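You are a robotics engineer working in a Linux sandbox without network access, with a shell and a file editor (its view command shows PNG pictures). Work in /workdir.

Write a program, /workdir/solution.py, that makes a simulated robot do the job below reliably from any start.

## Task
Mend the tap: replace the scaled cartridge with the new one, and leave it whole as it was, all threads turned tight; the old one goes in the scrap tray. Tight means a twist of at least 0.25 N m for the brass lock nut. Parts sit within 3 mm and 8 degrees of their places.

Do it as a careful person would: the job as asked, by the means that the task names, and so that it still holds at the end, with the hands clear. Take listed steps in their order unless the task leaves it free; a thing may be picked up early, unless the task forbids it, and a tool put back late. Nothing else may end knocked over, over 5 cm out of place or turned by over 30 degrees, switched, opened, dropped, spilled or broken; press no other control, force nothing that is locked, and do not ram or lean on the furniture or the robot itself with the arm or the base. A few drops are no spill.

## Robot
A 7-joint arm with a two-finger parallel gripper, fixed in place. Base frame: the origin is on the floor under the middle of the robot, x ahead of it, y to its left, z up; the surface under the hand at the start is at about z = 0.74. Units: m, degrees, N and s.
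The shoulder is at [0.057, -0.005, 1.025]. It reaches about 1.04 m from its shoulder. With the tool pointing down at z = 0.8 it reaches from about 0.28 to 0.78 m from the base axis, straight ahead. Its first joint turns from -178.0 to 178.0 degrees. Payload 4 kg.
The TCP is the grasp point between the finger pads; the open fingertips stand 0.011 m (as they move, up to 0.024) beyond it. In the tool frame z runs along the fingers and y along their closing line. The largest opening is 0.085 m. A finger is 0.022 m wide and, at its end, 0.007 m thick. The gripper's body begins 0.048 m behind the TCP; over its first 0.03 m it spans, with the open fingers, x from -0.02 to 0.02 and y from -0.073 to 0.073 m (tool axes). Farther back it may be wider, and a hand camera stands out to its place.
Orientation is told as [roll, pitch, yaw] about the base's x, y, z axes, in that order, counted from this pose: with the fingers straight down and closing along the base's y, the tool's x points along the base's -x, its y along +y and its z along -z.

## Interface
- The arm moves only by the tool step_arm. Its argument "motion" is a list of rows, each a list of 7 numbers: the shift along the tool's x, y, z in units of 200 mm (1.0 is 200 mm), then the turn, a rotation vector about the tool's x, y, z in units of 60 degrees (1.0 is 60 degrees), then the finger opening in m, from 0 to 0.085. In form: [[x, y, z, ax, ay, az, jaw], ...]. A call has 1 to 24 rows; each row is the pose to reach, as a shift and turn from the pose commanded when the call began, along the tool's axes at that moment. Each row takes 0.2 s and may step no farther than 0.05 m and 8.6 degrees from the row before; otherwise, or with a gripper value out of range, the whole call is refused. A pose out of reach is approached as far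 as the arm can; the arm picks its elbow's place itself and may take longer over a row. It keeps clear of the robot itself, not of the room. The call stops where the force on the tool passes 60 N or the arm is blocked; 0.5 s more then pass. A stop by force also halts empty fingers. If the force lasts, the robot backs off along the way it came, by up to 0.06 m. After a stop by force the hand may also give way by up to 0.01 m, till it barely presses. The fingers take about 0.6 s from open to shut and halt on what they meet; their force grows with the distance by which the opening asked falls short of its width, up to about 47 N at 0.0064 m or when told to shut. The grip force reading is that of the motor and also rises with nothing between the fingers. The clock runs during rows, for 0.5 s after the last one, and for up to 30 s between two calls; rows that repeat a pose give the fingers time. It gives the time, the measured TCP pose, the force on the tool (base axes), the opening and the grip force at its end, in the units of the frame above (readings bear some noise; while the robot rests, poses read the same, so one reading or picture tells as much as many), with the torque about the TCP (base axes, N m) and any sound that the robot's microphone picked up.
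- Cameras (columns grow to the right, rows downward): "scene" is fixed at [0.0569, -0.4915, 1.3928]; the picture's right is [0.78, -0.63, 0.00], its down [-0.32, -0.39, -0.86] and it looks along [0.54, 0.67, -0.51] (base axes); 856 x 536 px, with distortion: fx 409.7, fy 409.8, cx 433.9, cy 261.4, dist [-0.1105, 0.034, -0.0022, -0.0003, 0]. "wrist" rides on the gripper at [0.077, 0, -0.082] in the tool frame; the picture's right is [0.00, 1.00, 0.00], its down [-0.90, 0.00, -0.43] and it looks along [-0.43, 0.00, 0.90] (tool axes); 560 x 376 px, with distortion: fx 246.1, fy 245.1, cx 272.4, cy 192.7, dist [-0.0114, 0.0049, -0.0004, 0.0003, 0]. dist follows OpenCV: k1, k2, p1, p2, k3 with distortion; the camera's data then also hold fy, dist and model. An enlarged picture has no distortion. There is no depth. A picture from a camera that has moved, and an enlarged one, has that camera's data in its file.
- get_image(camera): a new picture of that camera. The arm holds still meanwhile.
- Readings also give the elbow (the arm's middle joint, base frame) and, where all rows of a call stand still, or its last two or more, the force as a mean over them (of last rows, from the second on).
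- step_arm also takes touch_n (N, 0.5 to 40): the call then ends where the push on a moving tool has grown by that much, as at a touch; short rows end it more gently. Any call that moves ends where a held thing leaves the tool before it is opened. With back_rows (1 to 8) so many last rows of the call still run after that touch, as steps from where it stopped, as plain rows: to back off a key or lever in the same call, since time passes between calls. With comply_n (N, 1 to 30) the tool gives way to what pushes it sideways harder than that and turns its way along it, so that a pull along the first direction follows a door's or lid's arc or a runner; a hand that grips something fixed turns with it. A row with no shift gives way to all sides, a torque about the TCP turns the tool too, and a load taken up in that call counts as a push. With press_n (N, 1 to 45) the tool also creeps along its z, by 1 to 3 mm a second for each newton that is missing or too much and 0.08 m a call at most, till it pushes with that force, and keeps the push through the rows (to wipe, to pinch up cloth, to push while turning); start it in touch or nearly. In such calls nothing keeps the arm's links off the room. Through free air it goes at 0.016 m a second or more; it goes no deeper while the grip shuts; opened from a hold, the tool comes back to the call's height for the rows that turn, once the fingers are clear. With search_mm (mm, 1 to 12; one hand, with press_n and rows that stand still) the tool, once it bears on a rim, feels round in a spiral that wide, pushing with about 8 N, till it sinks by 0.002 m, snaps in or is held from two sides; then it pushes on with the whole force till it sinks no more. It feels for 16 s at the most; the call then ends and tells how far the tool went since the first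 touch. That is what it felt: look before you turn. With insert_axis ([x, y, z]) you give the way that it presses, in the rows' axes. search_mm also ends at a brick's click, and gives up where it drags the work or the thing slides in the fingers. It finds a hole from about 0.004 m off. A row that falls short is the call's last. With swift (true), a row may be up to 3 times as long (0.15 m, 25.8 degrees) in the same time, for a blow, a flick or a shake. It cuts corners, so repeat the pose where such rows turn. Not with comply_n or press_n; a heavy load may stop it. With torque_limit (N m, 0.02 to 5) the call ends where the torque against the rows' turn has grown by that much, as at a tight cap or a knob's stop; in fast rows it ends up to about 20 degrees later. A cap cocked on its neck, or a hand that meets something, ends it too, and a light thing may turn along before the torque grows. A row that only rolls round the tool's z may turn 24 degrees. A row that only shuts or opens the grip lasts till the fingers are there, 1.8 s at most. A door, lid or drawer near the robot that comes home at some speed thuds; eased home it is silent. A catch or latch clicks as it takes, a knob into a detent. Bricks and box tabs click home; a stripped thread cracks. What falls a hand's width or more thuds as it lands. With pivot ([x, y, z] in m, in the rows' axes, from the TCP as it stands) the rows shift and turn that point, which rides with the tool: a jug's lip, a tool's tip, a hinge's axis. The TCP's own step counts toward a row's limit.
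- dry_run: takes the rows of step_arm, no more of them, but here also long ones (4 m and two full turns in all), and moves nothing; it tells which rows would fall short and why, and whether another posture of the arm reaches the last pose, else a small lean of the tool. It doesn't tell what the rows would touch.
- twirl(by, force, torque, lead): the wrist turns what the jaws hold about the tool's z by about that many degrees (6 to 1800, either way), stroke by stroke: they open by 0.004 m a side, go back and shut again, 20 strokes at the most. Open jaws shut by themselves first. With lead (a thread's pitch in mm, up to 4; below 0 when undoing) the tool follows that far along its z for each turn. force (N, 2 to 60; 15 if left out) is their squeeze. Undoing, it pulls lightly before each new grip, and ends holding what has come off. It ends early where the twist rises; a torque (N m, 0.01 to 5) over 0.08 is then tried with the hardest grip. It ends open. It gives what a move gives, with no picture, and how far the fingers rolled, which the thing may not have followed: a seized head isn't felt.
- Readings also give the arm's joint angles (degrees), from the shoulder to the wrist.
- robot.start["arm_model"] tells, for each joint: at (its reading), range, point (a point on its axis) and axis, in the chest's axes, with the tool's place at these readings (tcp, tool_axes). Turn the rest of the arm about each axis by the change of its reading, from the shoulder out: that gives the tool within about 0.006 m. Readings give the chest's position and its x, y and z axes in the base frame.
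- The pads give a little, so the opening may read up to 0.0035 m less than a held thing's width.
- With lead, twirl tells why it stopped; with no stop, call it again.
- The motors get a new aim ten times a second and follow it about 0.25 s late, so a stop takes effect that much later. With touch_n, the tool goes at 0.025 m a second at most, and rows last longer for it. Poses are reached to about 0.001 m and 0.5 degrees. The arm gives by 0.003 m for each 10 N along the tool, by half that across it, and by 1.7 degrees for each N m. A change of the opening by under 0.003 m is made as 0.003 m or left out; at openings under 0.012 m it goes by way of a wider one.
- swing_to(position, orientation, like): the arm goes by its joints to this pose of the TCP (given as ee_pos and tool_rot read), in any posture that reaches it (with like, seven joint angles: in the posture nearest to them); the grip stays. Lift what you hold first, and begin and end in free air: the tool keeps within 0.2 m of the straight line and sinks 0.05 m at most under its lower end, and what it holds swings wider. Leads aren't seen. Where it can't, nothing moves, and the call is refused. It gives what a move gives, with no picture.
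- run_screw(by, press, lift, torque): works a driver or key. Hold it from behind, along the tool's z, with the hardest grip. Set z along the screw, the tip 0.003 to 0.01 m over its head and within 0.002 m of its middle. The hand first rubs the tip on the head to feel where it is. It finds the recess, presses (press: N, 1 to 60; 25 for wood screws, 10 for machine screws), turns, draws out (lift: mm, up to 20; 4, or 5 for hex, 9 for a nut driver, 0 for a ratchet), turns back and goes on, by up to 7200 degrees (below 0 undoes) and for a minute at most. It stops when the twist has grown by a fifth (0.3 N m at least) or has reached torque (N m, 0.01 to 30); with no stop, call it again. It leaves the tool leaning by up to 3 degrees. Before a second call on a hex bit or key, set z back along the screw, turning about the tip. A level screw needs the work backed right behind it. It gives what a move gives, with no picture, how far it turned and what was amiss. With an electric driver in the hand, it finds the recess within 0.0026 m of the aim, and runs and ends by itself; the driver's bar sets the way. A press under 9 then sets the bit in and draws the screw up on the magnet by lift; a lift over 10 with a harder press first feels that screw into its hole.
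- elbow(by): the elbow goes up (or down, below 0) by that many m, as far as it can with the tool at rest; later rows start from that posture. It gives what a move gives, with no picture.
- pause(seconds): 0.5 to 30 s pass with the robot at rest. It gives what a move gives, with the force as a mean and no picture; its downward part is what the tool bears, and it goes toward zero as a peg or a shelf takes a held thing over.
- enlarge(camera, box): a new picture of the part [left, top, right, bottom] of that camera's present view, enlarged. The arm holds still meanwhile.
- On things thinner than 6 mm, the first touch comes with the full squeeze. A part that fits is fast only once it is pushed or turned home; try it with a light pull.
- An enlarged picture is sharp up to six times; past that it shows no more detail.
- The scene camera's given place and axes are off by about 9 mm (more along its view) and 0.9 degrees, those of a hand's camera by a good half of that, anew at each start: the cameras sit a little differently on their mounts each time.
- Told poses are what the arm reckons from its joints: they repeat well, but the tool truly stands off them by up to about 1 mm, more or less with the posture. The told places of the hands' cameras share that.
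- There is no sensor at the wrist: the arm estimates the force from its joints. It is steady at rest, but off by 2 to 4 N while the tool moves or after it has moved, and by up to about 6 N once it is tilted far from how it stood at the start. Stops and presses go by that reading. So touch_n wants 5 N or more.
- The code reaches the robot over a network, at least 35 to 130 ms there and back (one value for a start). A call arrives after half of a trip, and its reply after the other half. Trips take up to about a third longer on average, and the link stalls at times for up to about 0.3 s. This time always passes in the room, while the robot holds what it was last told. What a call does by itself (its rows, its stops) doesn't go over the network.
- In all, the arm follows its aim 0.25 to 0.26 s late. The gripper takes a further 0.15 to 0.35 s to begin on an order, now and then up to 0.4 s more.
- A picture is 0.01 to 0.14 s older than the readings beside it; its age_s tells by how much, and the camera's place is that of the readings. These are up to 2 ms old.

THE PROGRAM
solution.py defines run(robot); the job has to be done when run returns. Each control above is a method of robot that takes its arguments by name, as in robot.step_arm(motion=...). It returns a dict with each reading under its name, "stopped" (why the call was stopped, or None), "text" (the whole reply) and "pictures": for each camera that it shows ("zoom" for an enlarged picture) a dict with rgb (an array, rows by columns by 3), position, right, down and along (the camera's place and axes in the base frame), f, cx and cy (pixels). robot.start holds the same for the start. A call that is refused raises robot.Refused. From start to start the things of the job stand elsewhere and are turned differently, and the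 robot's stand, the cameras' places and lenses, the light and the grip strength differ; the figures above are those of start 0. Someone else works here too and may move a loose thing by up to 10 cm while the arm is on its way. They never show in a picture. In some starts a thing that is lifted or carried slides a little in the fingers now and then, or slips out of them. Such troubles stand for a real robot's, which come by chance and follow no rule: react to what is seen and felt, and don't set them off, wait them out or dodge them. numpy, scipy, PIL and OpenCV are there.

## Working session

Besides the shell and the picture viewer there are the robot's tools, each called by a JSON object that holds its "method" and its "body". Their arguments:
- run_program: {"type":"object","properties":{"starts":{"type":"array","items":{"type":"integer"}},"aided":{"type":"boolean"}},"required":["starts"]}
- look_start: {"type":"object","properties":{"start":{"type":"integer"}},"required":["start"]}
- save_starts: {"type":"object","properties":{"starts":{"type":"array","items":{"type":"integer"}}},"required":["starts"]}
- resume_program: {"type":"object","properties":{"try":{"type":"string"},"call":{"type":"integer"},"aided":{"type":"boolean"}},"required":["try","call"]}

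Start 0 reads:
time: 0.0
ee_pos: [0.3743, -0.2667, 1.1589]
tool_rot: [0.0, 0.0, 0.1]
ft_force: [0.0, 0.0, 0.1]
ft_torque: [0.0, 0.01, 0.0]
opening: 0.0852
grip_force: 0.0
joint angles: [-31.1, 13.6, 13.1, 70.3, -3.1, 96.5, -136.4]
elbow: [0.1431, -0.0572, 1.4329]
chest position: [0.0001, 0.0, 1.0247]
chest axes: [[1.0, 0.0004, 0.0], [-0.0004, 1.0, 0.0], [0.0, 0.0, 1.0]]
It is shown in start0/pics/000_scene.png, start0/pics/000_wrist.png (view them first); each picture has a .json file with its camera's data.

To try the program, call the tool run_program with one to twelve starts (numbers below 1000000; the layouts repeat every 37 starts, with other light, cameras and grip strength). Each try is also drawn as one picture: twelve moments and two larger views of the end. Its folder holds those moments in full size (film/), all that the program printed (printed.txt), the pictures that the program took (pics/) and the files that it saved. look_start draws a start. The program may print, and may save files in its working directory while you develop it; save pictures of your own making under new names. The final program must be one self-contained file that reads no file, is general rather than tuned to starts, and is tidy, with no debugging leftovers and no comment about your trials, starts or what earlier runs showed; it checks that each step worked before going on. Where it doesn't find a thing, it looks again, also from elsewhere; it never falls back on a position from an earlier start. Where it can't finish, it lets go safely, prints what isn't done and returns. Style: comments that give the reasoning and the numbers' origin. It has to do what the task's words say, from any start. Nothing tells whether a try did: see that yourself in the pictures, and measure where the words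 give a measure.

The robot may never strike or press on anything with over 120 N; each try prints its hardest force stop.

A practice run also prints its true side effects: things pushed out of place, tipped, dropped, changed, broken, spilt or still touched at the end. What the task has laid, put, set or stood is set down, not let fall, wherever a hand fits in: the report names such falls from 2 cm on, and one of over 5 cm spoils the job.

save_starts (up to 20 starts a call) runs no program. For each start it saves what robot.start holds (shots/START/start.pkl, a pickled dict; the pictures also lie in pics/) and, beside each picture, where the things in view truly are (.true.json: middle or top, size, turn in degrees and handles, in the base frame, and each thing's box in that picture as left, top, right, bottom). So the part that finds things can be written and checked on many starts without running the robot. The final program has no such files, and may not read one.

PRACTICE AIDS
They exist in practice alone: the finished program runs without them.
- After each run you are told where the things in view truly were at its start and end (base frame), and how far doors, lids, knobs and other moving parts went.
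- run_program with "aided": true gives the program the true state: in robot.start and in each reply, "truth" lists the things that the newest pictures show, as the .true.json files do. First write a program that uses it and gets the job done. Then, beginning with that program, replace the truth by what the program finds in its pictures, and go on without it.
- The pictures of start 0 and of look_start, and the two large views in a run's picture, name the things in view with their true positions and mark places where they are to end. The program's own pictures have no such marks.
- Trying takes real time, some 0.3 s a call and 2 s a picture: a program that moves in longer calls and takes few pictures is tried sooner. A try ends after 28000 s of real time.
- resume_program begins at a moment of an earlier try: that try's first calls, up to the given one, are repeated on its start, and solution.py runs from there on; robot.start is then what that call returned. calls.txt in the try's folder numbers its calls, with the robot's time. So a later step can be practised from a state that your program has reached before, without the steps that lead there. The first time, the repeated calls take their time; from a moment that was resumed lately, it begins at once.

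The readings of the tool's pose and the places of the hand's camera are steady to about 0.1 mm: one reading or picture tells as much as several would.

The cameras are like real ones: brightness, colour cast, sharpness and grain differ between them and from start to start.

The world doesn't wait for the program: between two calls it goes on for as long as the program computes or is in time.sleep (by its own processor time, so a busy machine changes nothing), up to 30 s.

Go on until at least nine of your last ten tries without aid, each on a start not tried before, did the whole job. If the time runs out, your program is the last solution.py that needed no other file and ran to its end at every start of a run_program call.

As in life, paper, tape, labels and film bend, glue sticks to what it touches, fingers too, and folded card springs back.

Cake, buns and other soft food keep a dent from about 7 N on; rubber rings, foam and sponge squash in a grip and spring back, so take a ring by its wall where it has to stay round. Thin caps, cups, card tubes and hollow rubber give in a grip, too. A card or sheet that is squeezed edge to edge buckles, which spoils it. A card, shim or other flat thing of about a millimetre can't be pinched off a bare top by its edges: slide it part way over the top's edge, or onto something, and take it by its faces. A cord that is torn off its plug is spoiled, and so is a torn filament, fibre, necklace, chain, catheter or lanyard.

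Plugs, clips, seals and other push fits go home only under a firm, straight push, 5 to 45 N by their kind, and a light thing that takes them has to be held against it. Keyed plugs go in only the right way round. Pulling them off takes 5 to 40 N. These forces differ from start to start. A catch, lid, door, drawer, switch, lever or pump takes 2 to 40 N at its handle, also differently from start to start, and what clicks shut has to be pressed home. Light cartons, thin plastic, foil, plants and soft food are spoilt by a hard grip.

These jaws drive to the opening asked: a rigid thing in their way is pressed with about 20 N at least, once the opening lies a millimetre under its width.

```bash
cd /workdir; ls -laR . | head -50; cat start0/pics/*.json; nproc; python3 -V
```

```text
.:
total 16
drwxr-xr-x  4 agent agent 4096 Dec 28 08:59 .
drwxr-xr-x 22 root  root  4096 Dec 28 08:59 ..
drwxr-xr-x  2 agent agent 4096 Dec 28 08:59 pics
drwxr-xr-x  3 agent agent 4096 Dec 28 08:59 start0

./pics:
total 8
drwxr-xr-x 2 agent agent 4096 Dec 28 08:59 .
drwxr-xr-x 4 agent agent 4096 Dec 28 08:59 ..

./start0:
total 12
drwxr-xr-x 3 agent agent 4096 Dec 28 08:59 .
drwxr-xr-x 4 agent agent 4096 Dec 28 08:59 ..
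drwxr-xr-x 2 agent agent 4096 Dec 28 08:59 pics

./start0/pics:
total 916
drwxr-xr-x 2 agent agent   4096 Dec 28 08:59 .
drwxr-xr-x 3 agent agent   4096 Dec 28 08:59 ..
-rw-r--r-- 1 agent agent    277 Jan  1  1970 000_scene.json
-rw-r--r-- 1 agent agent 616055 Jan  1  1970 000_scene.png
-rw-r--r-- 1 agent agent    270 Jan  1  1970 000_wrist.json
-rw-r--r-- 1 agent agent 301039 Jan  1  1970 000_wrist.png
{"position": [0.0569, -0.4915, 1.3928], "right": [0.7774, -0.629, 0.0], "down": [-0.3193, -0.3947, -0.8616], "along": [0.5419, 0.6698, -0.5076], "f": 409.7, "cx": 433.9, "cy": 261.4, "fy": 409.8, "dist": [-0.1105, 0.034, -0.0022, -0.0003, 0], "model": "radial", "age_s": 0.116}{"position": [0.2977, -0.267, 1.24], "right": [-0.001, 1.0, -0.0001], "down": [0.9029, 0.001, 0.4297], "along": [0.4297, 0.0004, -0.9029], "f": 246.1, "cx": 272.4, "cy": 192.7, "fy": 245.1, "dist": [-0.0114, 0.0049, -0.0004, 0.0003, 0], "model": "radial", "age_s": 0.13}2
Python 3.13.15
```

View /workdir/start0/pics/000_scene.png

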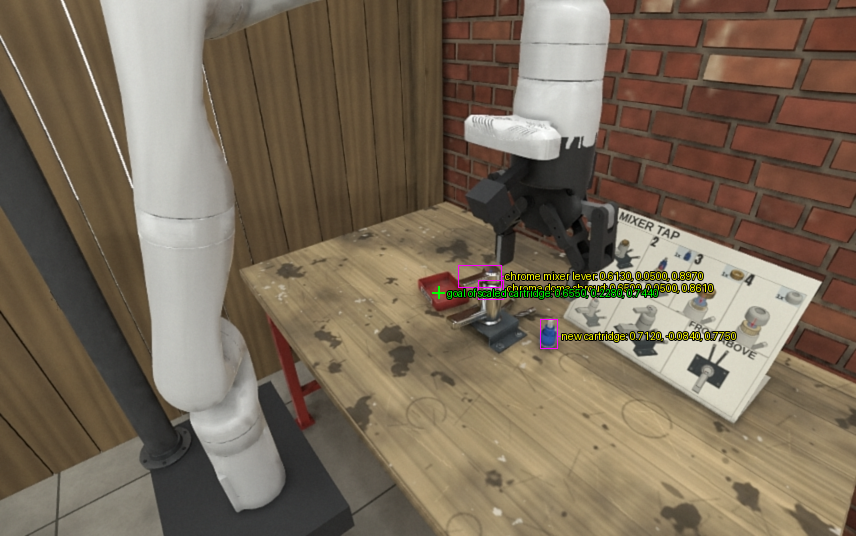

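View /workdir/start0/pics/000_wrist.png

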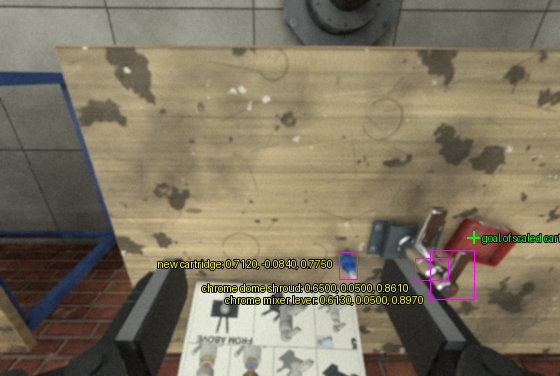

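{"method": "save_starts", "body": {"starts": [0,1,2,3,4,5,6,7,8,9,10,11,12,13,14,15,16,17,18,19]}}

```text
shots/0: start.pkl, pics/000_scene.true.json, pics/000_wrist.true.json
shots/1: start.pkl, pics/000_scene.true.json, pics/000_wrist.true.json
shots/2: start.pkl, pics/000_scene.true.json, pics/000_wrist.true.json
shots/3: start.pkl, pics/000_scene.true.json, pics/000_wrist.true.json
shots/4: start.pkl, pics/000_scene.true.json, pics/000_wrist.true.json
shots/5: start.pkl, pics/000_scene.true.json, pics/000_wrist.true.json
shots/6: start.pkl, pics/000_scene.true.json, pics/000_wrist.true.json
shots/7: start.pkl, pics/000_scene.true.json, pics/000_wrist.true.json
shots/8: start.pkl, pics/000_scene.true.json, pics/000_wrist.true.json
shots/9: start.pkl, pics/000_scene.true.json, pics/000_wrist.true.json
shots/10: start.pkl, pics/000_scene.true.json, pics/000_wrist.true.json
shots/11: start.pkl, pics/000_scene.true.json, pics/000_wrist.true.json
shots/12: start.pkl, pics/000_scene.true.json, pics/000_wrist.true.json
shots/13: start.pkl, pics/000_scene.true.json, pics/000_wrist.true.json
shots/14: start.pkl, pics/000_scene.true.json, pics/000_wrist.true.json
shots/15: start.pkl, pics/000_scene.true.json, pics/000_wrist.true.json
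shots/16: start.pkl, pics/000_scene.true.json, pics/000_wrist.true.json
shots/17: start.pkl, pics/000_scene.true.json, pics/000_wrist.true.json
shots/18: start.pkl, pics/000_scene.true.json, pics/000_wrist.true.json
shots/19: start.pkl, pics/000_scene.true.json, pics/000_wrist.true.json
```

{"method": "look_start", "body": {"start": 1}}

```text
time: 0.0
ee_pos: [0.4543, -0.1701, 1.0932]
tool_rot: [-0.1, -0.1, 0.0]
ft_force: [0.0, 0.2, 0.1]
ft_torque: [-0.02, 0.0, 0.0]
opening: 0.0851
grip_force: 0.0
joint angles: [0.6, 17.0, 34.0, 79.9, -9.5, 85.8, -147.1]
elbow: [0.1872, -0.0052, 1.4261]
chest position: [-0.0001, -0.0001, 1.0249]
chest axes: [[1.0, 0.0004, 0.0], [-0.0004, 1.0, 0.0], [0.0, 0.0, 1.0]]
pictures: runs/002_start1/pics/000_scene.png, runs/002_start1/pics/000_wrist.png
```

```bash
cd /workdir; cat shots/0/pics/000_scene.true.json; echo; cat shots/0/pics/000_wrist.true.json; echo; python3 -c "
import pickle
d=pickle.load(open('shots/0/start.pkl','rb'))
for k,v in d.items():
    if k=='pictures':
        for c,p in v.items(): print(c,{a:(b if a!='rgb' else b.shape) for a,b in p.items()})
    else: print(k,v)
"; pip list 2>/dev/null
```

```text
{"time_s": 0.0, "things": [{"name": "new cartridge", "centre": [0.712, -0.084, 0.775], "size": [0.035, 0.038, 0.071], "yaw": 90.0, "tilt": 0, "foot_top_z": [0.74, 0.811], "box": [540, 319, 557, 348]}, {"name": "chrome dome shroud", "centre": [0.65, 0.05, 0.861], "size": [0.055, 0.055, 0.032], "yaw": -90.0, "tilt": 0, "foot_top_z": [0.845, 0.878], "box": [478, 280, 503, 299]}, {"name": "chrome mixer lever", "centre": [0.613, 0.05, 0.897], "size": [0.042, 0.117, 0.031], "yaw": -90.0, "tilt": 0, "foot_top_z": [0.881, 0.913], "box": [458, 265, 501, 287]}, {"name": "scrap tray", "top": [0.655, 0.228, 0.744], "size": [0.124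, 0.094], "yaw": -104.0}]}
{"time_s": 0.0, "things": [{"name": "new cartridge", "centre": [0.712, -0.084, 0.775], "size": [0.035, 0.038, 0.071], "yaw": 90.0, "tilt": 0, "foot_top_z": [0.74, 0.811], "box": [339, 252, 357, 279]}, {"name": "chrome dome shroud", "centre": [0.65, 0.05, 0.861], "size": [0.055, 0.055, 0.032], "yaw": -90.0, "tilt": 0, "foot_top_z": [0.845, 0.878], "box": [415, 258, 448, 280]}, {"name": "chrome mixer lever", "centre": [0.613, 0.05, 0.897], "size": [0.042, 0.117, 0.031], "yaw": -90.0, "tilt": 0, "foot_top_z": [0.881, 0.913], "box": [430, 250, 474, 299]}, {"name": "scrap tray", "top": [0.655, 0.228, 0.744], "size": [0.124, 0.094], "yaw": -104.0}]}
stopped None
text time: 0.0
ee_pos: [0.3743, -0.2667, 1.1589]
tool_rot: [0.0, 0.0, 0.1]
ft_force: [0.0, 0.0, 0.1]
ft_torque: [0.0, 0.01, 0.0]
opening: 0.0852
grip_force: 0.0
joint angles: [-31.1, 13.6, 13.1, 70.3, -3.1, 96.5, -136.4]
elbow: [0.1431, -0.0572, 1.4329]
chest position: [0.0001, 0.0, 1.0247]
chest axes: [[1.0, 0.0004, 0.0], [-0.0004, 1.0, 0.0], [0.0, 0.0, 1.0]]
time 0.0
ee_pos [0.3743, -0.2667, 1.1589]
tool_rot [0.0, 0.0, 0.1]
ft_force [0.0, 0.0, 0.1]
ft_torque [0.0, 0.01, 0.0]
opening 0.0852
grip_force 0.0
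joint angles [-31.1, 13.6, 13.1, 70.3, -3.1, 96.5, -136.4]
elbow [0.1431, -0.0572, 1.4329]
chest position [0.0001, 0.0, 1.0247]
chest axes [[1.0, 0.0004, 0.0], [-0.0004, 1.0, 0.0], [0.0, 0.0, 1.0]]
scene {'position': array([ 0.0569, -0.4915,  1.3928]), 'right': array([ 0.7774, -0.629 ,  0.    ]), 'down': array([-0.3193, -0.3947, -0.8616]), 'along': array([ 0.5419,  0.6698, -0.5076]), 'f': 409.7, 'cx': 433.9, 'cy': 261.4, 'fy': 409.8, 'dist': array([-0.1105,  0.034 , -0.0022, -0.0003,  0.    ]), 'model': 'radial', 'age_s': 0.116, 'rgb': (536, 856, 3)}
wrist {'position': array([ 0.2977, -0.267 ,  1.24  ]), 'right': array([-1.e-03,  1.e+00, -1.e-04]), 'down': array([0.9029, 0.001 , 0.4297]), 'along': array([ 4.297e-01,  4.000e-04, -9.029e-01]), 'f': 246.1, 'cx': 272.4, 'cy': 192.7, 'fy': 245.1, 'dist': array([-0.0114,  0.0049, -0.0004,  0.0003,  0.    ]), 'model': 'radial', 'age_s': 0.13, 'rgb': (376, 560, 3)}
arm_model {'at': [-31.12, 13.62, 13.1, 70.26, -3.07, 96.45, -136.45], 'range': [[-175.0, 175.0], [-126.0, 126.0], [-175.0, 175.0], [2.0, 145.0], [-175.0, 175.0], [-117.0, 117.0], [-175.0, 175.0]], 'point': [[0.06, 0.0, -0.1284], [0.0572, -0.0046, 0.0], [0.0963, -0.0357, 0.2045], [0.1431, -0.0567, 0.4086], [0.2977, -0.1947, 0.4317], [0.3742, -0.2671, 0.4436], [0.3743, -0.2669, 0.2761]], 'axis': [[0.0, 0.0, 1.0], [0.5168, 0.8561, 0.0], [-0.2016, 0.1217, -0.9719], [0.692, 0.7199, -0.0534], [-0.7205, 0.6843, -0.1124], [0.6886, 0.7251, -0.0001], [0.0001, 0.0001, 1.0]], 'slides': [False, False, False, False, False, False, False], 'tcp': [0.3743, -0.267, 0.1341], 'tool_axes': [[-1.0, -0.0005, 0.0001], [-0.0005, 1.0, -0.0001], [-0.0001, -0.0001, -1.0]]}
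```

View /workdir/runs/002_start1/pics/000_scene.png

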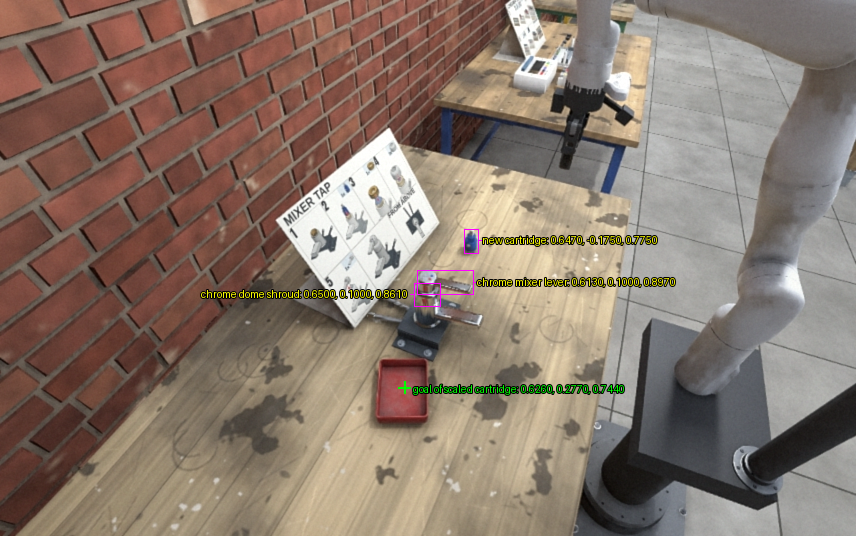

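{"method": "save_starts", "body": {"starts": [20,21,22,23,24,25,26,27,28,29,30,31,32,33,34,35,36]}}

```text
shots/20: start.pkl, pics/000_scene.true.json, pics/000_wrist.true.json
shots/21: start.pkl, pics/000_scene.true.json, pics/000_wrist.true.json
shots/22: start.pkl, pics/000_scene.true.json, pics/000_wrist.true.json
shots/23: start.pkl, pics/000_scene.true.json, pics/000_wrist.true.json
shots/24: start.pkl, pics/000_scene.true.json, pics/000_wrist.true.json
shots/25: start.pkl, pics/000_scene.true.json, pics/000_wrist.true.json
shots/26: start.pkl, pics/000_scene.true.json, pics/000_wrist.true.json
shots/27: start.pkl, pics/000_scene.true.json, pics/000_wrist.true.json
shots/28: start.pkl, pics/000_scene.true.json, pics/000_wrist.true.json
shots/29: start.pkl, pics/000_scene.true.json, pics/000_wrist.true.json
shots/30: start.pkl, pics/000_scene.true.json, pics/000_wrist.true.json
shots/31: start.pkl, pics/000_scene.true.json, pics/000_wrist.true.json
shots/32: start.pkl, pics/000_scene.true.json, pics/000_wrist.true.json
shots/33: start.pkl, pics/000_scene.true.json, pics/000_wrist.true.json
shots/34: start.pkl, pics/000_scene.true.json, pics/000_wrist.true.json
shots/35: start.pkl, pics/000_scene.true.json, pics/000_wrist.true.json
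shots/36: start.pkl, pics/000_scene.true.json, pics/000_wrist.true.json
```

```bash
cd /workdir; cat > summ.py <<'E'
import json,pickle,numpy as np
for s in range(37):
    d=pickle.load(open(f'shots/{s}/start.pkl','rb'))
    T={}
    for c in('scene','wrist'):
        for t in json.load(open(f'shots/{s}/pics/000_{c}.true.json'))['things']:
            T.setdefault(t['name'],t)
    print(s,d['ee_pos'],d['chest position'][2],np.round(d['pictures']['scene']['position'],2), ' | '.join(f"{n.split()[-1][:5]} {t.get('centre',t.get('top'))} {t['yaw']}" for n,t in T.items()))
    print('      ',[t['size'] for t in T.values()], d['pictures']['wrist']['f'], d['pictures']['wrist']['rgb'].shape)
E
python3 summ.py
```

```text
0 [0.3743, -0.2667, 1.1589] 1.0247 [ 0.06 -0.49  1.39] cartr [0.712, -0.084, 0.775] 90.0 | shrou [0.65, 0.05, 0.861] -90.0 | lever [0.613, 0.05, 0.897] -90.0 | tray [0.655, 0.228, 0.744] -104.0
       [[0.035, 0.038, 0.071], [0.055, 0.055, 0.032], [0.042, 0.117, 0.031], [0.124, 0.094]] 246.1 (376, 560, 3)
1 [0.4543, -0.1701, 1.0932] 1.0249 [0.4  0.64 1.55] cartr [0.647, -0.175, 0.775] 179.0 | shrou [0.65, 0.1, 0.861] -90.0 | lever [0.613, 0.1, 0.897] -90.0 | tray [0.626, 0.277, 0.744] -66.0
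       [[0.035, 0.038, 0.071], [0.055, 0.055, 0.032], [0.042, 0.117, 0.031], [0.124, 0.094]] 246.1 (376, 560, 3)
2 [0.3832, -0.1668, 1.1669] 1.025 [0.05 0.64 1.39] cartr [0.498, -0.056, 0.775] -70.0 | shrou [0.6, 0.05, 0.861] -90.0 | lever [0.563, 0.05, 0.897] -90.0 | tray [0.565, 0.27, 0.744] -89.0
       [[0.035, 0.038, 0.071], [0.055, 0.055, 0.032], [0.042, 0.117, 0.031], [0.124, 0.094]] 246.1 (376, 560, 3)
3 [0.379, 0.2613, 1.1272] 1.025 [ 0.4  -0.64  1.39] cartr [0.681, -0.136, 0.775] -128.0 | shrou [0.65, 0.05, 0.861] -90.0 | lever [0.613, 0.05, 0.897] -90.0 | tray [0.531, 0.208, 0.744] -116.0
       [[0.035, 0.038, 0.071], [0.055, 0.055, 0.032], [0.042, 0.117, 0.031], [0.124, 0.094]] 246.1 (376, 560, 3)
4 [-0.1321, -0.353, 1.1435] 1.0248 [ 0.05 -0.65  1.55] cartr [0.045, -0.679, 0.775] -105.0 | shrou [0.15, -0.55, 0.861] 180.0 | lever [0.15, -0.513, 0.897] 180.0 | tray [0.36, -0.493, 0.744] 143.0
       [[0.035, 0.038, 0.071], [0.055, 0.055, 0.032], [0.042, 0.117, 0.031], [0.124, 0.094]] 246.1 (376, 560, 3)
5 [0.4274, -0.0536, 1.0679] 1.0247 [0.06 0.64 1.39] cartr [0.542, 0.04, 0.775] 105.0 | shrou [0.65, 0.1, 0.861] -90.0 | lever [0.613, 0.1, 0.897] -90.0 | tray [0.68, 0.295, 0.744] -76.0
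       [[0.035, 0.038, 0.071], [0.055, 0.055, 0.032], [0.042, 0.117, 0.031], [0.124, 0.094]] 246.1 (376, 560, 3)
6 [0.4564, 0.0532, 1.1133] 1.0249 [0.4  0.64 1.39] cartr [0.7, -0.126, 0.775] 129.0 | shrou [0.6, 0.0, 0.861] -90.0 | lever [0.563, 0.0, 0.897] -90.0 | tray [0.609, 0.198, 0.744] -53.0
       [[0.035, 0.038, 0.071], [0.055, 0.055, 0.032], [0.042, 0.117, 0.031], [0.124, 0.094]] 246.1 (376, 560, 3)
7 [0.2877, -0.2425, 1.1355] 1.0247 [ -2.32 -11.08   2.25] cartr [0.582, -0.186, 0.775] 113.0 | shrou [0.6, -0.05, 0.861] -90.0 | lever [0.563, -0.05, 0.897] -90.0 | tray [0.59, 0.131, 0.744] -60.0
       [[0.035, 0.038, 0.071], [0.055, 0.055, 0.032], [0.042, 0.117, 0.031], [0.124, 0.094]] 246.1 (376, 560, 3)
8 [0.3611, 0.1044, 1.1877] 1.0247 [ 0.4  -0.64  1.39] cartr [0.452, 0.114, 0.775] 162.0 | shrou [0.65, 0.05, 0.861] -90.0 | lever [0.613, 0.05, 0.897] -90.0 | tray [0.691, 0.265, 0.744] -98.0
       [[0.035, 0.038, 0.071], [0.055, 0.055, 0.032], [0.042, 0.117, 0.031], [0.124, 0.094]] 246.1 (376, 560, 3)
9 [0.3611, -0.1039, 1.1969] 1.0247 [ 0.41 -0.64  1.39] cartr [0.638, -0.134, 0.775] 171.0 | shrou [0.65, 0.0, 0.861] -90.0 | lever [0.613, 0.0, 0.897] -90.0 | tray [0.521, 0.186, 0.744] -117.0
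       [[0.035, 0.038, 0.071], [0.055, 0.055, 0.032], [0.042, 0.117, 0.031], [0.124, 0.094]] 246.1 (376, 560, 3)
10 [0.3613, 0.1063, 1.1928] 1.025 [ -3.91 -11.3    2.3 ] cartr [0.568, -0.184, 0.775] -17.0 | shrou [0.6, 0.0, 0.861] -90.0 | lever [0.563, 0.0, 0.897] -90.0 | tray [0.668, 0.208, 0.744] -123.0
       [[0.035, 0.038, 0.071], [0.055, 0.055, 0.032], [0.042, 0.117, 0.031], [0.124, 0.094]] 246.1 (376, 560, 3)
11 [0.3705, 0.0663, 1.1809] 1.0248 [ 0.41 -0.64  1.4 ] cartr [0.761, 0.028, 0.775] 131.0 | shrou [0.7, 0.15, 0.861] -90.0 | lever [0.663, 0.15, 0.897] -90.0 | tray [0.623, 0.39, 0.744] -121.0
       [[0.035, 0.038, 0.071], [0.055, 0.055, 0.032], [0.042, 0.117, 0.031], [0.124, 0.094]] 246.1 (376, 560, 3)
12 [0.281, 0.3244, 1.1114] 1.0248 [0.39 0.64 1.39] cartr [0.484, 0.082, 0.775] -18.0 | shrou [0.6, 0.0, 0.861] -90.0 | lever [0.563, 0.0, 0.897] -90.0 | tray [0.478, 0.202, 0.744] -76.0
       [[0.035, 0.038, 0.071], [0.055, 0.055, 0.032], [0.042, 0.117, 0.031], [0.124, 0.094]] 246.1 (376, 560, 3)
13 [0.3332, -0.1742, 1.1907] 1.0248 [ 0.39 -0.64  1.39] cartr [0.486, -0.066, 0.775] 116.0 | shrou [0.6, 0.05, 0.861] -90.0 | lever [0.563, 0.05, 0.897] -90.0 | tray [0.623, 0.278, 0.744] -63.0
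       [[0.035, 0.038, 0.071], [0.055, 0.055, 0.032], [0.042, 0.117, 0.031], [0.124, 0.094]] 246.1 (376, 560, 3)
14 [0.3649, -0.0893, 1.1588] 1.0249 [0.41 0.64 1.39] cartr [0.402, -0.125, 0.775] -165.0 | shrou [0.6, 0.0, 0.861] -90.0 | lever [0.563, 0.0, 0.897] -90.0 | tray [0.49, 0.198, 0.744] -69.0
       [[0.035, 0.038, 0.071], [0.055, 0.055, 0.032], [0.042, 0.117, 0.031], [0.124, 0.094]] 246.1 (376, 560, 3)
15 [0.4551, -0.003, 1.1164] 1.0247 [0.06 0.64 1.39] cartr [0.736, 0.195, 0.775] -93.0 | shrou [0.65, 0.05, 0.861] -90.0 | lever [0.613, 0.05, 0.897] -90.0 | tray [0.593, 0.288, 0.744] -116.0
       [[0.035, 0.038, 0.071], [0.055, 0.055, 0.032], [0.042, 0.117, 0.031], [0.124, 0.094]] 246.1 (376, 560, 3)
16 [0.4498, 0.0907, 1.1334] 1.0247 [ 0.05 -0.49  1.39] cartr [0.619, -0.142, 0.775] -142.0 | shrou [0.7, 0.1, 0.861] -90.0 | lever [0.663, 0.1, 0.897] -90.0 | tray [0.673, 0.304, 0.744] -55.0
       [[0.035, 0.038, 0.071], [0.055, 0.055, 0.032], [0.042, 0.117, 0.031], [0.124, 0.094]] 246.1 (376, 560, 3)
17 [0.3872, -0.2477, 1.1242] 1.0248 [0.4  0.64 1.55] cartr [0.436, 0.025, 0.775] -162.0 | shrou [0.6, 0.1, 0.861] -90.0 | lever [0.563, 0.1, 0.897] -90.0 | tray [0.576, 0.314, 0.744] -106.0
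       [[0.035, 0.038, 0.071], [0.055, 0.055, 0.032], [0.042, 0.117, 0.031], [0.124, 0.094]] 246.1 (376, 560, 3)
18 [0.3672, -0.0803, 1.1856] 1.0249 [0.4  0.64 1.39] cartr [0.395, -0.228, 0.775] 49.0 | shrou [0.6, -0.05, 0.861] -90.0 | lever [0.563, -0.05, 0.897] -90.0 | tray [0.658, 0.19, 0.744] -88.0
       [[0.035, 0.038, 0.071], [0.055, 0.055, 0.032], [0.042, 0.117, 0.031], [0.124, 0.094]] 246.1 (376, 560, 3)
19 [0.36, 0.2857, 1.1582] 1.0247 [ 0.23 -0.64  1.4 ] cartr [0.683, -0.216, 0.775] 44.0 | shrou [0.7, 0.0, 0.861] -90.0 | lever [0.663, 0.0, 0.897] -90.0 | tray [0.694, 0.242, 0.744] -58.0
       [[0.035, 0.038, 0.071], [0.055, 0.055, 0.032], [0.042, 0.117, 0.031], [0.124, 0.094]] 246.1 (376, 560, 3)
20 [0.3724, 0.0495, 1.1572] 1.0247 [-7.4   2.1   2.21] cartr [0.773, 0.019, 0.775] -106.0 | shrou [0.65, 0.1, 0.861] -90.0 | lever [0.613, 0.1, 0.897] -90.0 | tray [0.752, 0.268, 0.744] -63.0
       [[0.035, 0.038, 0.071], [0.055, 0.055, 0.032], [0.042, 0.117, 0.031], [0.124, 0.094]] 246.1 (376, 560, 3)
21 [-0.0104, -0.3756, 1.1425] 1.0249 [1.86 7.87 2.32] cartr [0.092, -0.341, 0.775] -170.0 | shrou [0.05, -0.55, 0.861] 180.0 | lever [0.05, -0.513, 0.897] 180.0 | tray [0.316, -0.521, 0.744] 175.0
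       [[0.035, 0.038, 0.071], [0.055, 0.055, 0.032], [0.042, 0.117, 0.031], [0.124, 0.094]] 246.1 (376, 560, 3)
22 [0.3757, 0.0296, 1.1561] 1.0249 [ 0.23 -0.64  1.4 ] cartr [0.762, -0.032, 0.775] -40.0 | shrou [0.65, 0.1, 0.861] -90.0 | lever [0.613, 0.1, 0.897] -90.0 | tray [0.612, 0.338, 0.744] -58.0
       [[0.035, 0.038, 0.071], [0.055, 0.055, 0.032], [0.042, 0.117, 0.031], [0.124, 0.094]] 246.1 (376, 560, 3)
23 [0.417, -0.1594, 1.1352] 1.0247 [0.06 0.5  1.39] cartr [0.545, -0.459, 0.775] -85.0 | shrou [0.6, -0.2, 0.861] -90.0 | lever [0.563, -0.2, 0.897] -90.0 | tray [0.635, 0.032, 0.744] -108.0
       [[0.035, 0.038, 0.071], [0.055, 0.055, 0.032], [0.042, 0.117, 0.031], [0.124, 0.094]] 246.1 (376, 560, 3)
24 [0.3712, 0.0623, 1.1945] 1.0248 [0.4  0.49 1.55] cartr [0.686, -0.151, 0.775] 10.0 | shrou [0.75, 0.0, 0.861] -90.0 | lever [0.713, 0.0, 0.897] -90.0 | tray [0.707, 0.262, 0.744] -103.0
       [[0.035, 0.038, 0.071], [0.055, 0.055, 0.032], [0.042, 0.117, 0.031], [0.124, 0.094]] 246.1 (376, 560, 3)
25 [0.3763, -0.0073, 1.131] 1.0249 [ 0.23 -0.65  1.39] cartr [0.507, -0.005, 0.775] 163.0 | shrou [0.6, 0.15, 0.861] -90.0 | lever [0.563, 0.15, 0.897] -90.0 | tray [0.559, 0.366, 0.744] -104.0
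       [[0.035, 0.038, 0.071], [0.055, 0.055, 0.032], [0.042, 0.117, 0.031], [0.124, 0.094]] 246.1 (376, 560, 3)
26 [0.5004, 0.1786, 1.1045] 1.0248 [ 0.4  -0.64  1.39] cartr [0.728, -0.155, 0.775] -9.0 | shrou [0.65, 0.0, 0.861] -90.0 | lever [0.613, 0.0, 0.897] -90.0 | tray [0.556, 0.198, 0.744] -74.0
       [[0.035, 0.038, 0.071], [0.055, 0.055, 0.032], [0.042, 0.117, 0.031], [0.124, 0.094]] 246.1 (376, 560, 3)
27 [0.3474, -0.1441, 1.1577] 1.0248 [0.4  0.64 1.39] cartr [0.622, -0.325, 0.775] 107.0 | shrou [0.6, -0.05, 0.861] -90.0 | lever [0.563, -0.05, 0.897] -90.0 | tray [0.632, 0.202, 0.744] -79.0
       [[0.035, 0.038, 0.071], [0.055, 0.055, 0.032], [0.042, 0.117, 0.031], [0.124, 0.094]] 246.1 (376, 560, 3)
28 [0.2588, -0.273, 1.1747] 1.0249 [0.4  0.64 1.39] cartr [0.503, -0.059, 0.775] 149.0 | shrou [0.65, -0.05, 0.861] -90.0 | lever [0.613, -0.05, 0.897] -90.0 | tray [0.623, 0.148, 0.744] -52.0
       [[0.035, 0.038, 0.071], [0.055, 0.055, 0.032], [0.042, 0.117, 0.031], [0.124, 0.094]] 246.1 (376, 560, 3)
29 [0.3759, 0.0007, 1.1315] 1.0249 [0.22 0.64 1.39] cartr [0.554, -0.293, 0.775] -107.0 | shrou [0.65, -0.05, 0.861] -90.0 | lever [0.613, -0.05, 0.897] -90.0 | tray [0.609, 0.149, 0.744] -116.0
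       [[0.035, 0.038, 0.071], [0.055, 0.055, 0.032], [0.042, 0.117, 0.031], [0.124, 0.094]] 246.1 (376, 560, 3)
30 [0.3746, 0.0304, 1.1505] 1.0251 [-8.15  1.59  2.25] cartr [0.486, -0.175, 0.775] 177.0 | shrou [0.6, 0.1, 0.861] -90.0 | lever [0.563, 0.1, 0.897] -90.0 | tray [0.486, 0.223, 0.744] -115.0
       [[0.035, 0.038, 0.071], [0.055, 0.055, 0.032], [0.042, 0.117, 0.031], [0.124, 0.094]] 246.1 (376, 560, 3)
31 [0.459, -0.0293, 1.1259] 1.0247 [0.23 0.5  1.55] cartr [0.643, -0.25, 0.775] -153.0 | shrou [0.6, -0.05, 0.861] -90.0 | lever [0.563, -0.05, 0.897] -90.0 | tray [0.691, 0.153, 0.744] -124.0
       [[0.035, 0.038, 0.071], [0.055, 0.055, 0.032], [0.042, 0.117, 0.031], [0.124, 0.094]] 246.1 (376, 560, 3)
32 [0.2704, 0.2611, 1.1496] 1.0248 [0.4  0.49 1.39] cartr [0.511, -0.127, 0.775] 180.0 | shrou [0.7, 0.0, 0.861] -90.0 | lever [0.663, 0.0, 0.897] -90.0 | tray [0.624, 0.177, 0.744] -78.0
       [[0.035, 0.038, 0.071], [0.055, 0.055, 0.032], [0.042, 0.117, 0.031], [0.124, 0.094]] 246.1 (376, 560, 3)
33 [0.4461, -0.0957, 1.1014] 1.0248 [0.23 0.64 1.55] cartr [0.577, 0.032, 0.775] 36.0 | shrou [0.65, 0.15, 0.861] -90.0 | lever [0.613, 0.15, 0.897] -90.0 | tray [0.605, 0.327, 0.744] -116.0
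       [[0.035, 0.038, 0.071], [0.055, 0.055, 0.032], [0.042, 0.117, 0.031], [0.124, 0.094]] 246.1 (376, 560, 3)
34 [0.3689, -0.0722, 1.1947] 1.0249 [0.05 0.64 1.39] cartr [0.562, -0.14, 0.775] -113.0 | shrou [0.65, 0.0, 0.861] -90.0 | lever [0.613, 0.0, 0.897] -90.0 | tray [0.619, 0.214, 0.744] -96.0
       [[0.035, 0.038, 0.071], [0.055, 0.055, 0.032], [0.042, 0.117, 0.031], [0.124, 0.094]] 246.1 (376, 560, 3)
35 [0.4007, -0.2253, 1.1755] 1.0248 [ 0.41 -0.64  1.39] cartr [0.729, -0.114, 0.775] -177.0 | shrou [0.65, 0.0, 0.861] -90.0 | lever [0.613, 0.0, 0.897] -90.0 | tray [0.725, 0.208, 0.744] -125.0
       [[0.035, 0.038, 0.071], [0.055, 0.055, 0.032], [0.042, 0.117, 0.031], [0.124, 0.094]] 246.1 (376, 560, 3)
36 [0.526, 0.1367, 1.106] 1.0248 [0.05 0.64 1.55] cartr [0.452, -0.118, 0.775] 150.0 | shrou [0.6, -0.05, 0.861] -90.0 | lever [0.563, -0.05, 0.897] -90.0 | tray [0.624, 0.193, 0.744] -91.0
       [[0.035, 0.038, 0.071], [0.055, 0.055, 0.032], [0.042, 0.117, 0.031], [0.124, 0.094]] 246.1 (376, 560, 3)
```

```bash
cd /workdir; python3 -c "
from PIL import Image
for k,rng in enumerate([range(0,12),range(12,24),range(24,36)]):
    W=Image.new('RGB',(3*642,4*402))
    for i,s in enumerate(rng):
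        W.paste(Image.open(f'shots/{s}/pics/000_scene.png').resize((642,402)),(i%3*642,i//3*402))
    W.save(f'pics/m{k}.png')
"
```

```text
(no output)
```

View /workdir/pics/m0.png

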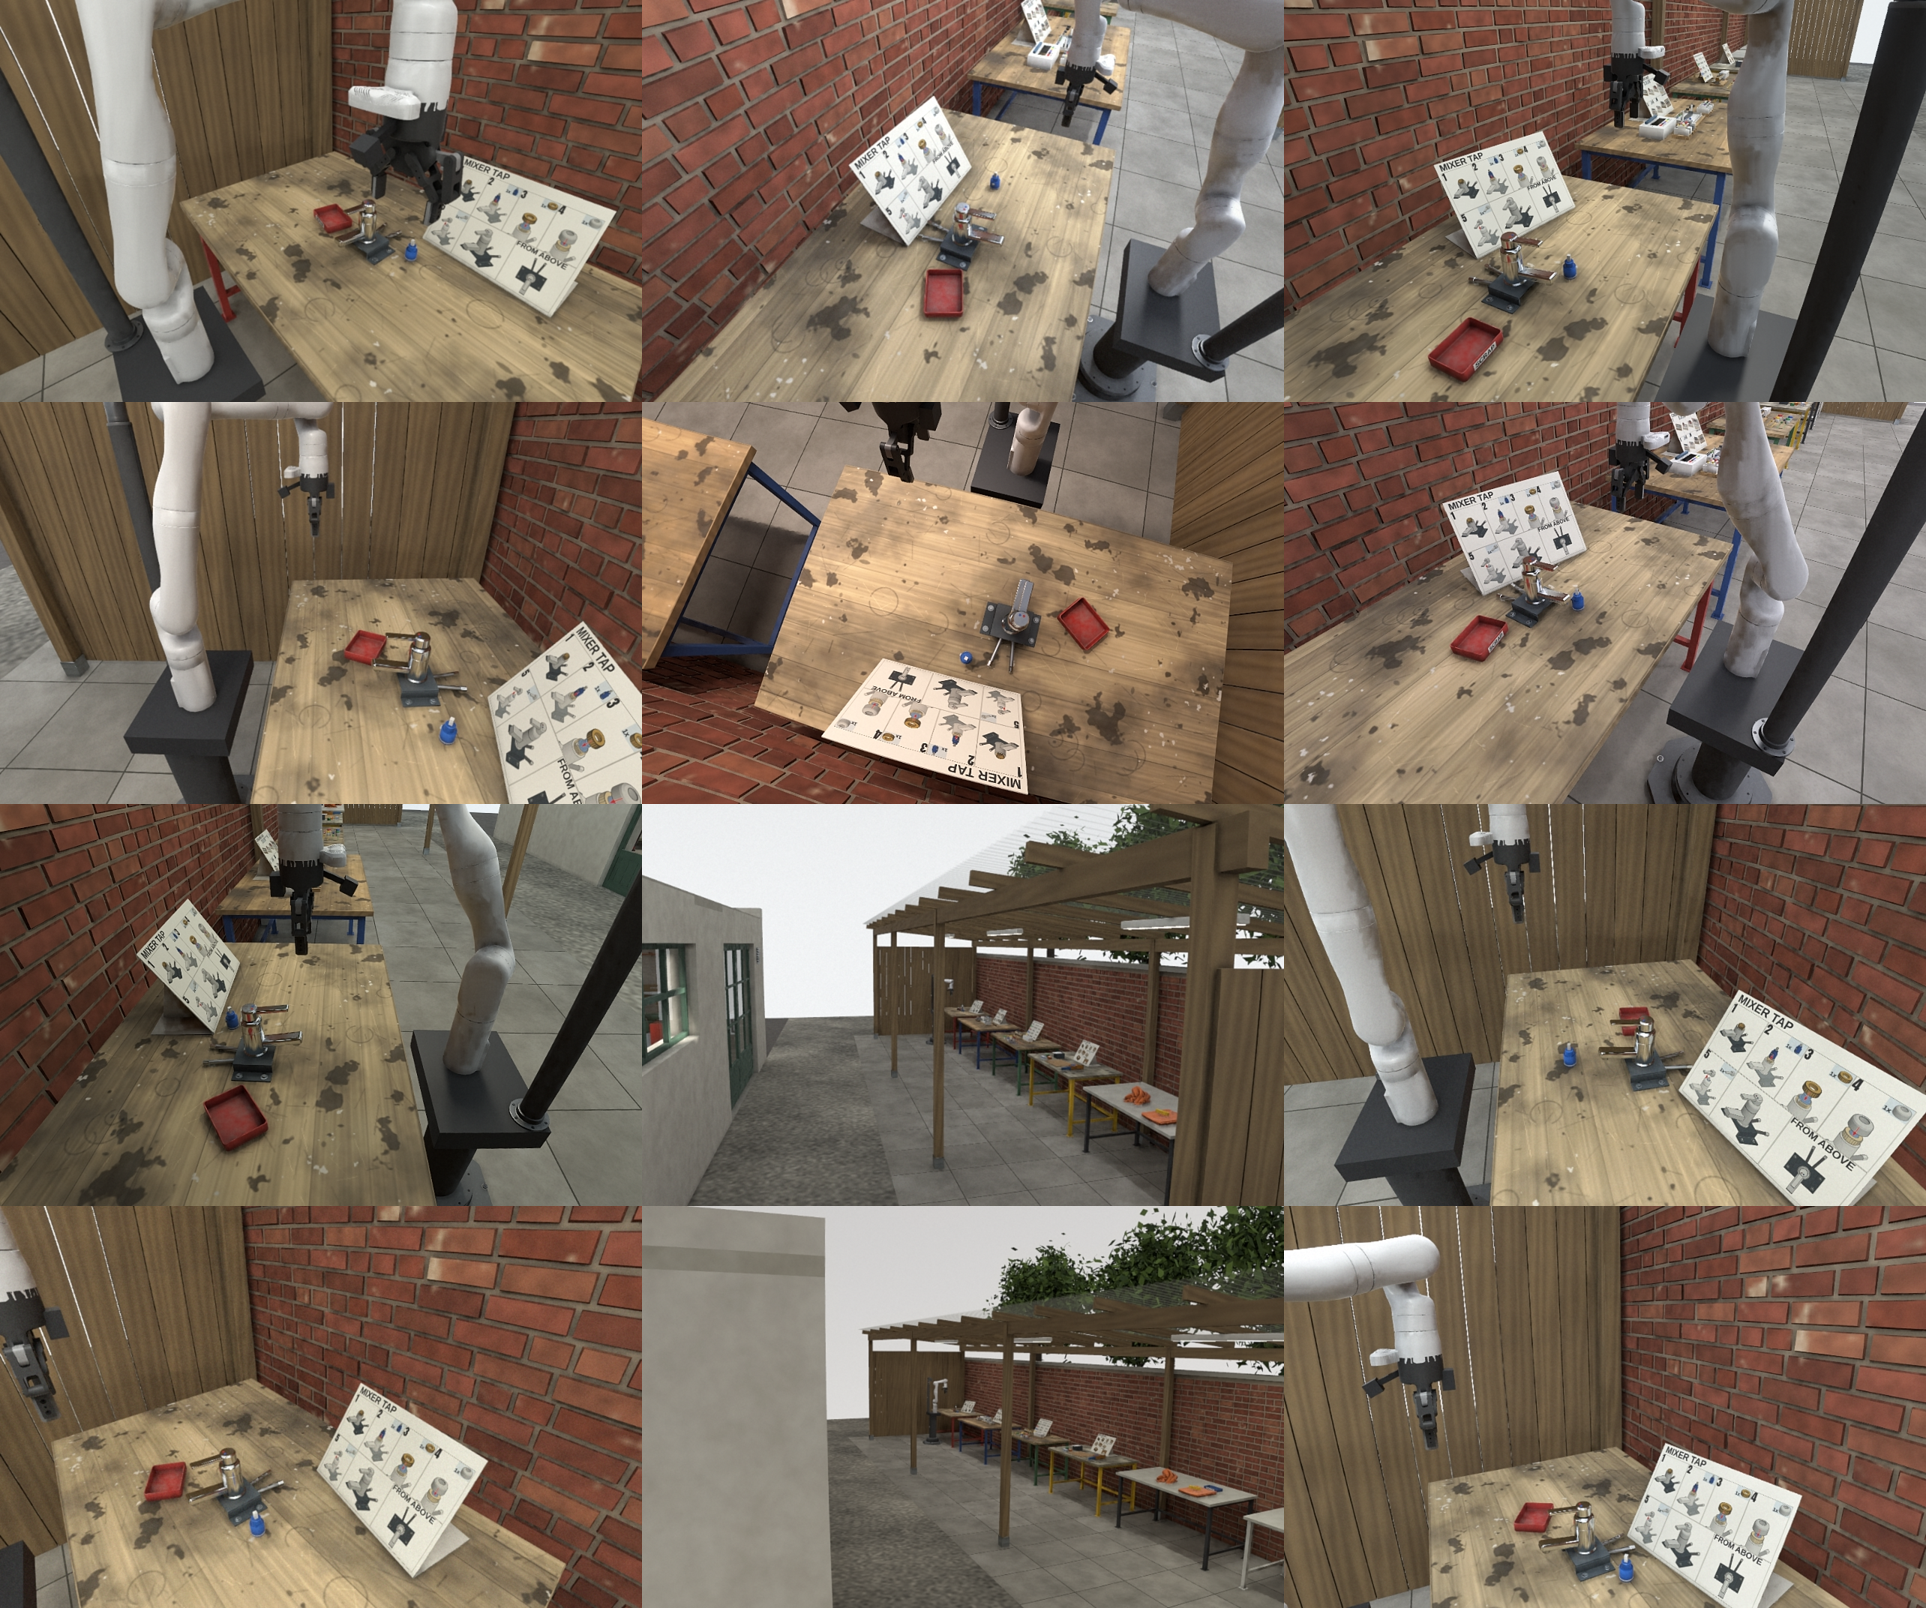

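```bash
cd /workdir; cat > lib0.py <<'E'
import numpy as np, cv2, pickle
from scipy.spatial.transform import Rotation as Rot
R0=np.diag([-1.,1,-1])
def rot_of(rpy): return Rot.from_euler('xyz',rpy,degrees=True).as_matrix()@R0
class A:
    def __init__(s,robot):
        s.r=robot; s.last=robot.start
        s.p=np.array(s.last['ee_pos']); s.R=rot_of(s.last['tool_rot']); s.jaw=min(0.085,s.last['opening'])
    def sync(s):
        s.p=np.array(s.last['ee_pos']); s.R=rot_of(s.last['tool_rot'])
    def move(s,p=None,R=None,jaw=None,step=0.04,astep=8.,hold=0,**kw):
        p=s.p if p is None else np.array(p,float); R=s.R if R is None else R
        jaw=s.jaw if jaw is None else jaw
        p0,Ra=s.p.copy(),s.R.copy()
        rv=Rot.from_matrix(Ra.T@R).as_rotvec()
        n=max(1,int(np.ceil(max(np.linalg.norm(p-p0)/step,np.degrees(np.linalg.norm(rv))/astep))))
        W=[(p0+(p-p0)*i/n,Ra@Rot.from_rotvec(rv*i/n).as_matrix()) for i in range(1,n+1)]
        W+= [W[-1]]*hold
        for k in range(0,len(W),24):
            rows=[list(s.R.T@(a-s.p)/0.2)+list(np.degrees(Rot.from_matrix(s.R.T@b).as_rotvec())/60)+[jaw] for a,b in W[k:k+24]]
            s.last=s.r.step_arm(motion=[[float(x) for x in r] for r in rows],**kw)
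            s.p,s.R=W[k:k+24][-1]; s.jaw=jaw
            if s.last['stopped']:
                print('STOP',s.last['stopped']); s.sync(); break
        return s.last
    def show(s,t=''):
        l=s.last; print(t,'t',l['time'],l['ee_pos'],l['tool_rot'],'F',l['ft_force'],'T',l['ft_torque'],'op',l['opening'],l['grip_force'],'q',l.get('joint angles'))
E
cat lib0.py > solution.py; cat >> solution.py <<'E'
def run(robot):
    a=A(robot)
    r=robot.enlarge(camera='scene',box=[560,200,830,430]); print(r['text'])
    r=robot.enlarge(camera='scene',box=[430,250,580,370])
    a.move([0.62,-0.2,1.05],rot_of([0,0,0])); print(a.last['text']); print(a.last.keys(), a.last['pictures'].keys())
    r=robot.get_image(camera='wrist'); print(r['text'])
    a.move([0.62,-0.2,1.0],rot_of([0,-35,0])); a.show()
    r=robot.get_image(camera='wrist')
    for b in ([100,0,330,190],[250,0,480,190],[100,120,330,310],[250,120,480,310]):
        r=robot.enlarge(camera='wrist',box=b); print(r['text'], {k:(v if k!='rgb' else v.shape) for k,v in r['pictures']['zoom'].items()})
    a.move([0.64,0.05,1.0],rot_of([0,0,0])); a.show()
    r=robot.get_image(camera='wrist')
    r=robot.enlarge(camera='wrist',box=[180,60,370,250])
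    a.move([0.62,-0.084,0.92],rot_of([0,0,0])); a.show()
    r=robot.get_image(camera='wrist')
E
```

```text
(no output)
```

{"method": "run_program", "body": {"starts": [0], "aided": true}}

```text
start 0: the program ran to its end; ended at 8 s after 15 calls; force stops 0; side effects: none; picture: runs/004_start0/film.png
truly, at the start (base frame, m): new cartridge middle [0.712, -0.084, 0.775], turned 90.0 degrees; chrome dome shroud middle [0.65, 0.05, 0.861], turned -90.0 degrees; chrome mixer lever middle [0.613, 0.05, 0.897], turned -90.0 degrees; scrap tray top [0.655, 0.228, 0.744], turned -104.0 degrees
truly, at the end (base frame, m): new cartridge middle [0.712, -0.084, 0.775], turned 90.0 degrees; chrome dome shroud middle [0.65, 0.05, 0.861], turned -90.0 degrees; chrome mixer lever middle [0.613, 0.05, 0.897], turned -90.0 degrees; scrap tray top [0.655, 0.228, 0.744], turned -104.0 degrees; mixer tap leaflet middle [0.903, -0.266, 0.873], turned -94.0 degrees; scrap tray middle [0.655, 0.228, 0.755], turned -104.0 degrees
2.13 times; it has an f, cx and cy of its own
time: 2.2
ee_pos: [0.6204, -0.1999, 1.0502]
tool_rot: [-0.1, 0.2, 0.0]
ft_force: [-1.5, 1.6, 0.3]
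ft_torque: [-0.13, -0.26, 0.05]
opening: 0.0852
grip_force: 0.1
joint angles: [-15.5, 42.1, 11.5, 43.9, -7.5, 94.7, -156.5]
elbow: [0.3322, -0.0811, 1.336]
joints allow a turn about the tool's z of: [20.0, -360.0]
chest position: [-0.0, 0.0, 1.0247]
chest axes: [[1.0, 0.0, 0.0001], [0.0, 1.0, 0.0], [-0.0001, 0.0, 1.0]]
dict_keys(['stopped', 'text', 'time', 'ee_pos', 'tool_rot', 'ft_force', 'ft_torque', 'opening', 'grip_force', 'joint angles', 'elbow', "joints allow a turn about the tool's z of", 'chest position', 'chest axes', 'truth', 'pictures']) dict_keys([])
taken
 t 3.9 [0.62, -0.2007, 1.0008] [0.1, -34.8, -0.3] F [-1.1, 0.7, -1.7] T [0.21, -0.42, 0.01] op 0.0852 0.0 q [-18.1, 22.6, 13.3, 98.2, -39.5, 34.5, -123.0]
1.96 times; it has an f, cx and cy of its own {'position': array([ 0.5103, -0.2006,  1.0231]), 'right': array([0.0036, 1.    , 0.0017]), 'down': array([ 0.4969, -0.0032,  0.8679]), 'along': array([ 0.8679, -0.0023, -0.4969]), 'f': 481.4, 'cx': 393.2, 'cy': 380.5, 'age_s': 0.109, 'rgb': (375, 560, 3)}
1.96 times; it has an f, cx and cy of its own {'position': array([ 0.5104, -0.2005,  1.0229]), 'right': array([0.0035, 1.    , 0.0019]), 'down': array([ 0.4972, -0.0033,  0.8677]), 'along': array([ 0.8677, -0.002 , -0.4972]), 'f': 482.0, 'cx': 97.6, 'cy': 380.5, 'age_s': 0.119, 'rgb': (375, 560, 3)}
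1.96 times; it has an f, cx and cy of its own {'position': array([ 0.5105, -0.2005,  1.0229]), 'right': array([0.0033, 1.    , 0.002 ]), 'down': array([ 0.4973, -0.0032,  0.8676]), 'along': array([ 0.8676, -0.0018, -0.4973]), 'f': 481.4, 'cx': 393.1, 'cy': 143.2, 'age_s': 0.109, 'rgb': (375, 560, 3)}
1.96 times; it has an f, cx and cy of its own {'position': array([ 0.5106, -0.2005,  1.0229]), 'right': array([0.0032, 1.    , 0.0019]), 'down': array([ 0.4973, -0.0032,  0.8676]), 'along': array([ 0.8676, -0.0017, -0.4973]), 'f': 481.4, 'cx': 97.6, 'cy': 143.2, 'age_s': 0.133, 'rgb': (375, 560, 3)}
 t 6.7 [0.6393, 0.0499, 0.9998] [0.0, 0.0, -0.2] F [-0.6, 2.7, -0.3] T [-0.23, 0.1, -0.02] op 0.0852 0.0 q [18.4, 41.3, 30.3, 58.1, -19.5, 85.0, -173.2]
 t 8.2 [0.6195, -0.0847, 0.919] [0.2, 0.0, -0.2] F [0.3, 3.6, -1.6] T [-0.4, 0.08, 0.1] op 0.0852 0.0 q [6.5, 42.4, 29.8, 71.8, -21.0, 71.0, -156.6]
```

```bash
cd /workdir; ls runs/004_start0 runs/004_start0/*/; cat runs/004_start0/calls.txt | cut -c1-200; cat > mont.py <<'E'
import sys
from PIL import Image, ImageDraw
def mont(files,out,cols=3,w=None):
    ims=[Image.open(f).convert('RGB') for f in files]
    w=w or 560; h=max(int(i.height*w/i.width) for i in ims)
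    W=Image.new('RGB',(cols*w,((len(ims)+cols-1)//cols)*h))
    for k,i in enumerate(ims):
        i=i.resize((w,int(i.height*w/i.width)),Image.LANCZOS); ImageDraw.Draw(i).text((3,3),'/'.join(files[k].split('/')[-3::2]),fill=(255,255,0))
        W.paste(i,(k%cols*w,k//cols*h))
    W.save(out)
if __name__=='__main__':
    mont(sys.argv[4:],sys.argv[1],int(sys.argv[2]),int(sys.argv[3]))
E
python3 mont.py pics/a.png 3 560 $(ls runs/004_start0/pics/*.png | tail -n +3)
```

```text
runs/004_start0:
calls.txt
film
film.png
pics
printed.txt
solution.py

runs/004_start0/film/:
00_0s.png
01_0s.png
02_0s.png
03_7s.png
04_7s.png
05_7s.png
06_7s.png
07_7s.png
08_7s.png
09_8s.png
10_8s.png
11_8s.png

runs/004_start0/pics/:
000_scene.json
000_scene.png
000_wrist.json
000_wrist.png
001_zoom.json
001_zoom.png
002_zoom.json
002_zoom.png
004_wrist.json
004_wrist.png
006_wrist.json
006_wrist.png
007_zoom.json
007_zoom.png
008_zoom.json
008_zoom.png
009_zoom.json
009_zoom.png
010_zoom.json
010_zoom.png
013_wrist.json
013_wrist.png
014_zoom.json
014_zoom.png
016_wrist.json
016_wrist.png
1 0.1 s enlarge
2 0.2 s enlarge
3 2.2 s step_arm
4 2.2 s get_image
5 3.9 s step_arm
6 4.0 s get_image
7 4.1 s enlarge
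8 4.2 s enlarge
9 4.3 s enlarge
10 4.4 s enlarge
11 6.7 s step_arm
12 6.7 s get_image
13 6.8 s enlarge
14 8.2 s step_arm
15 8.3 s get_image
```

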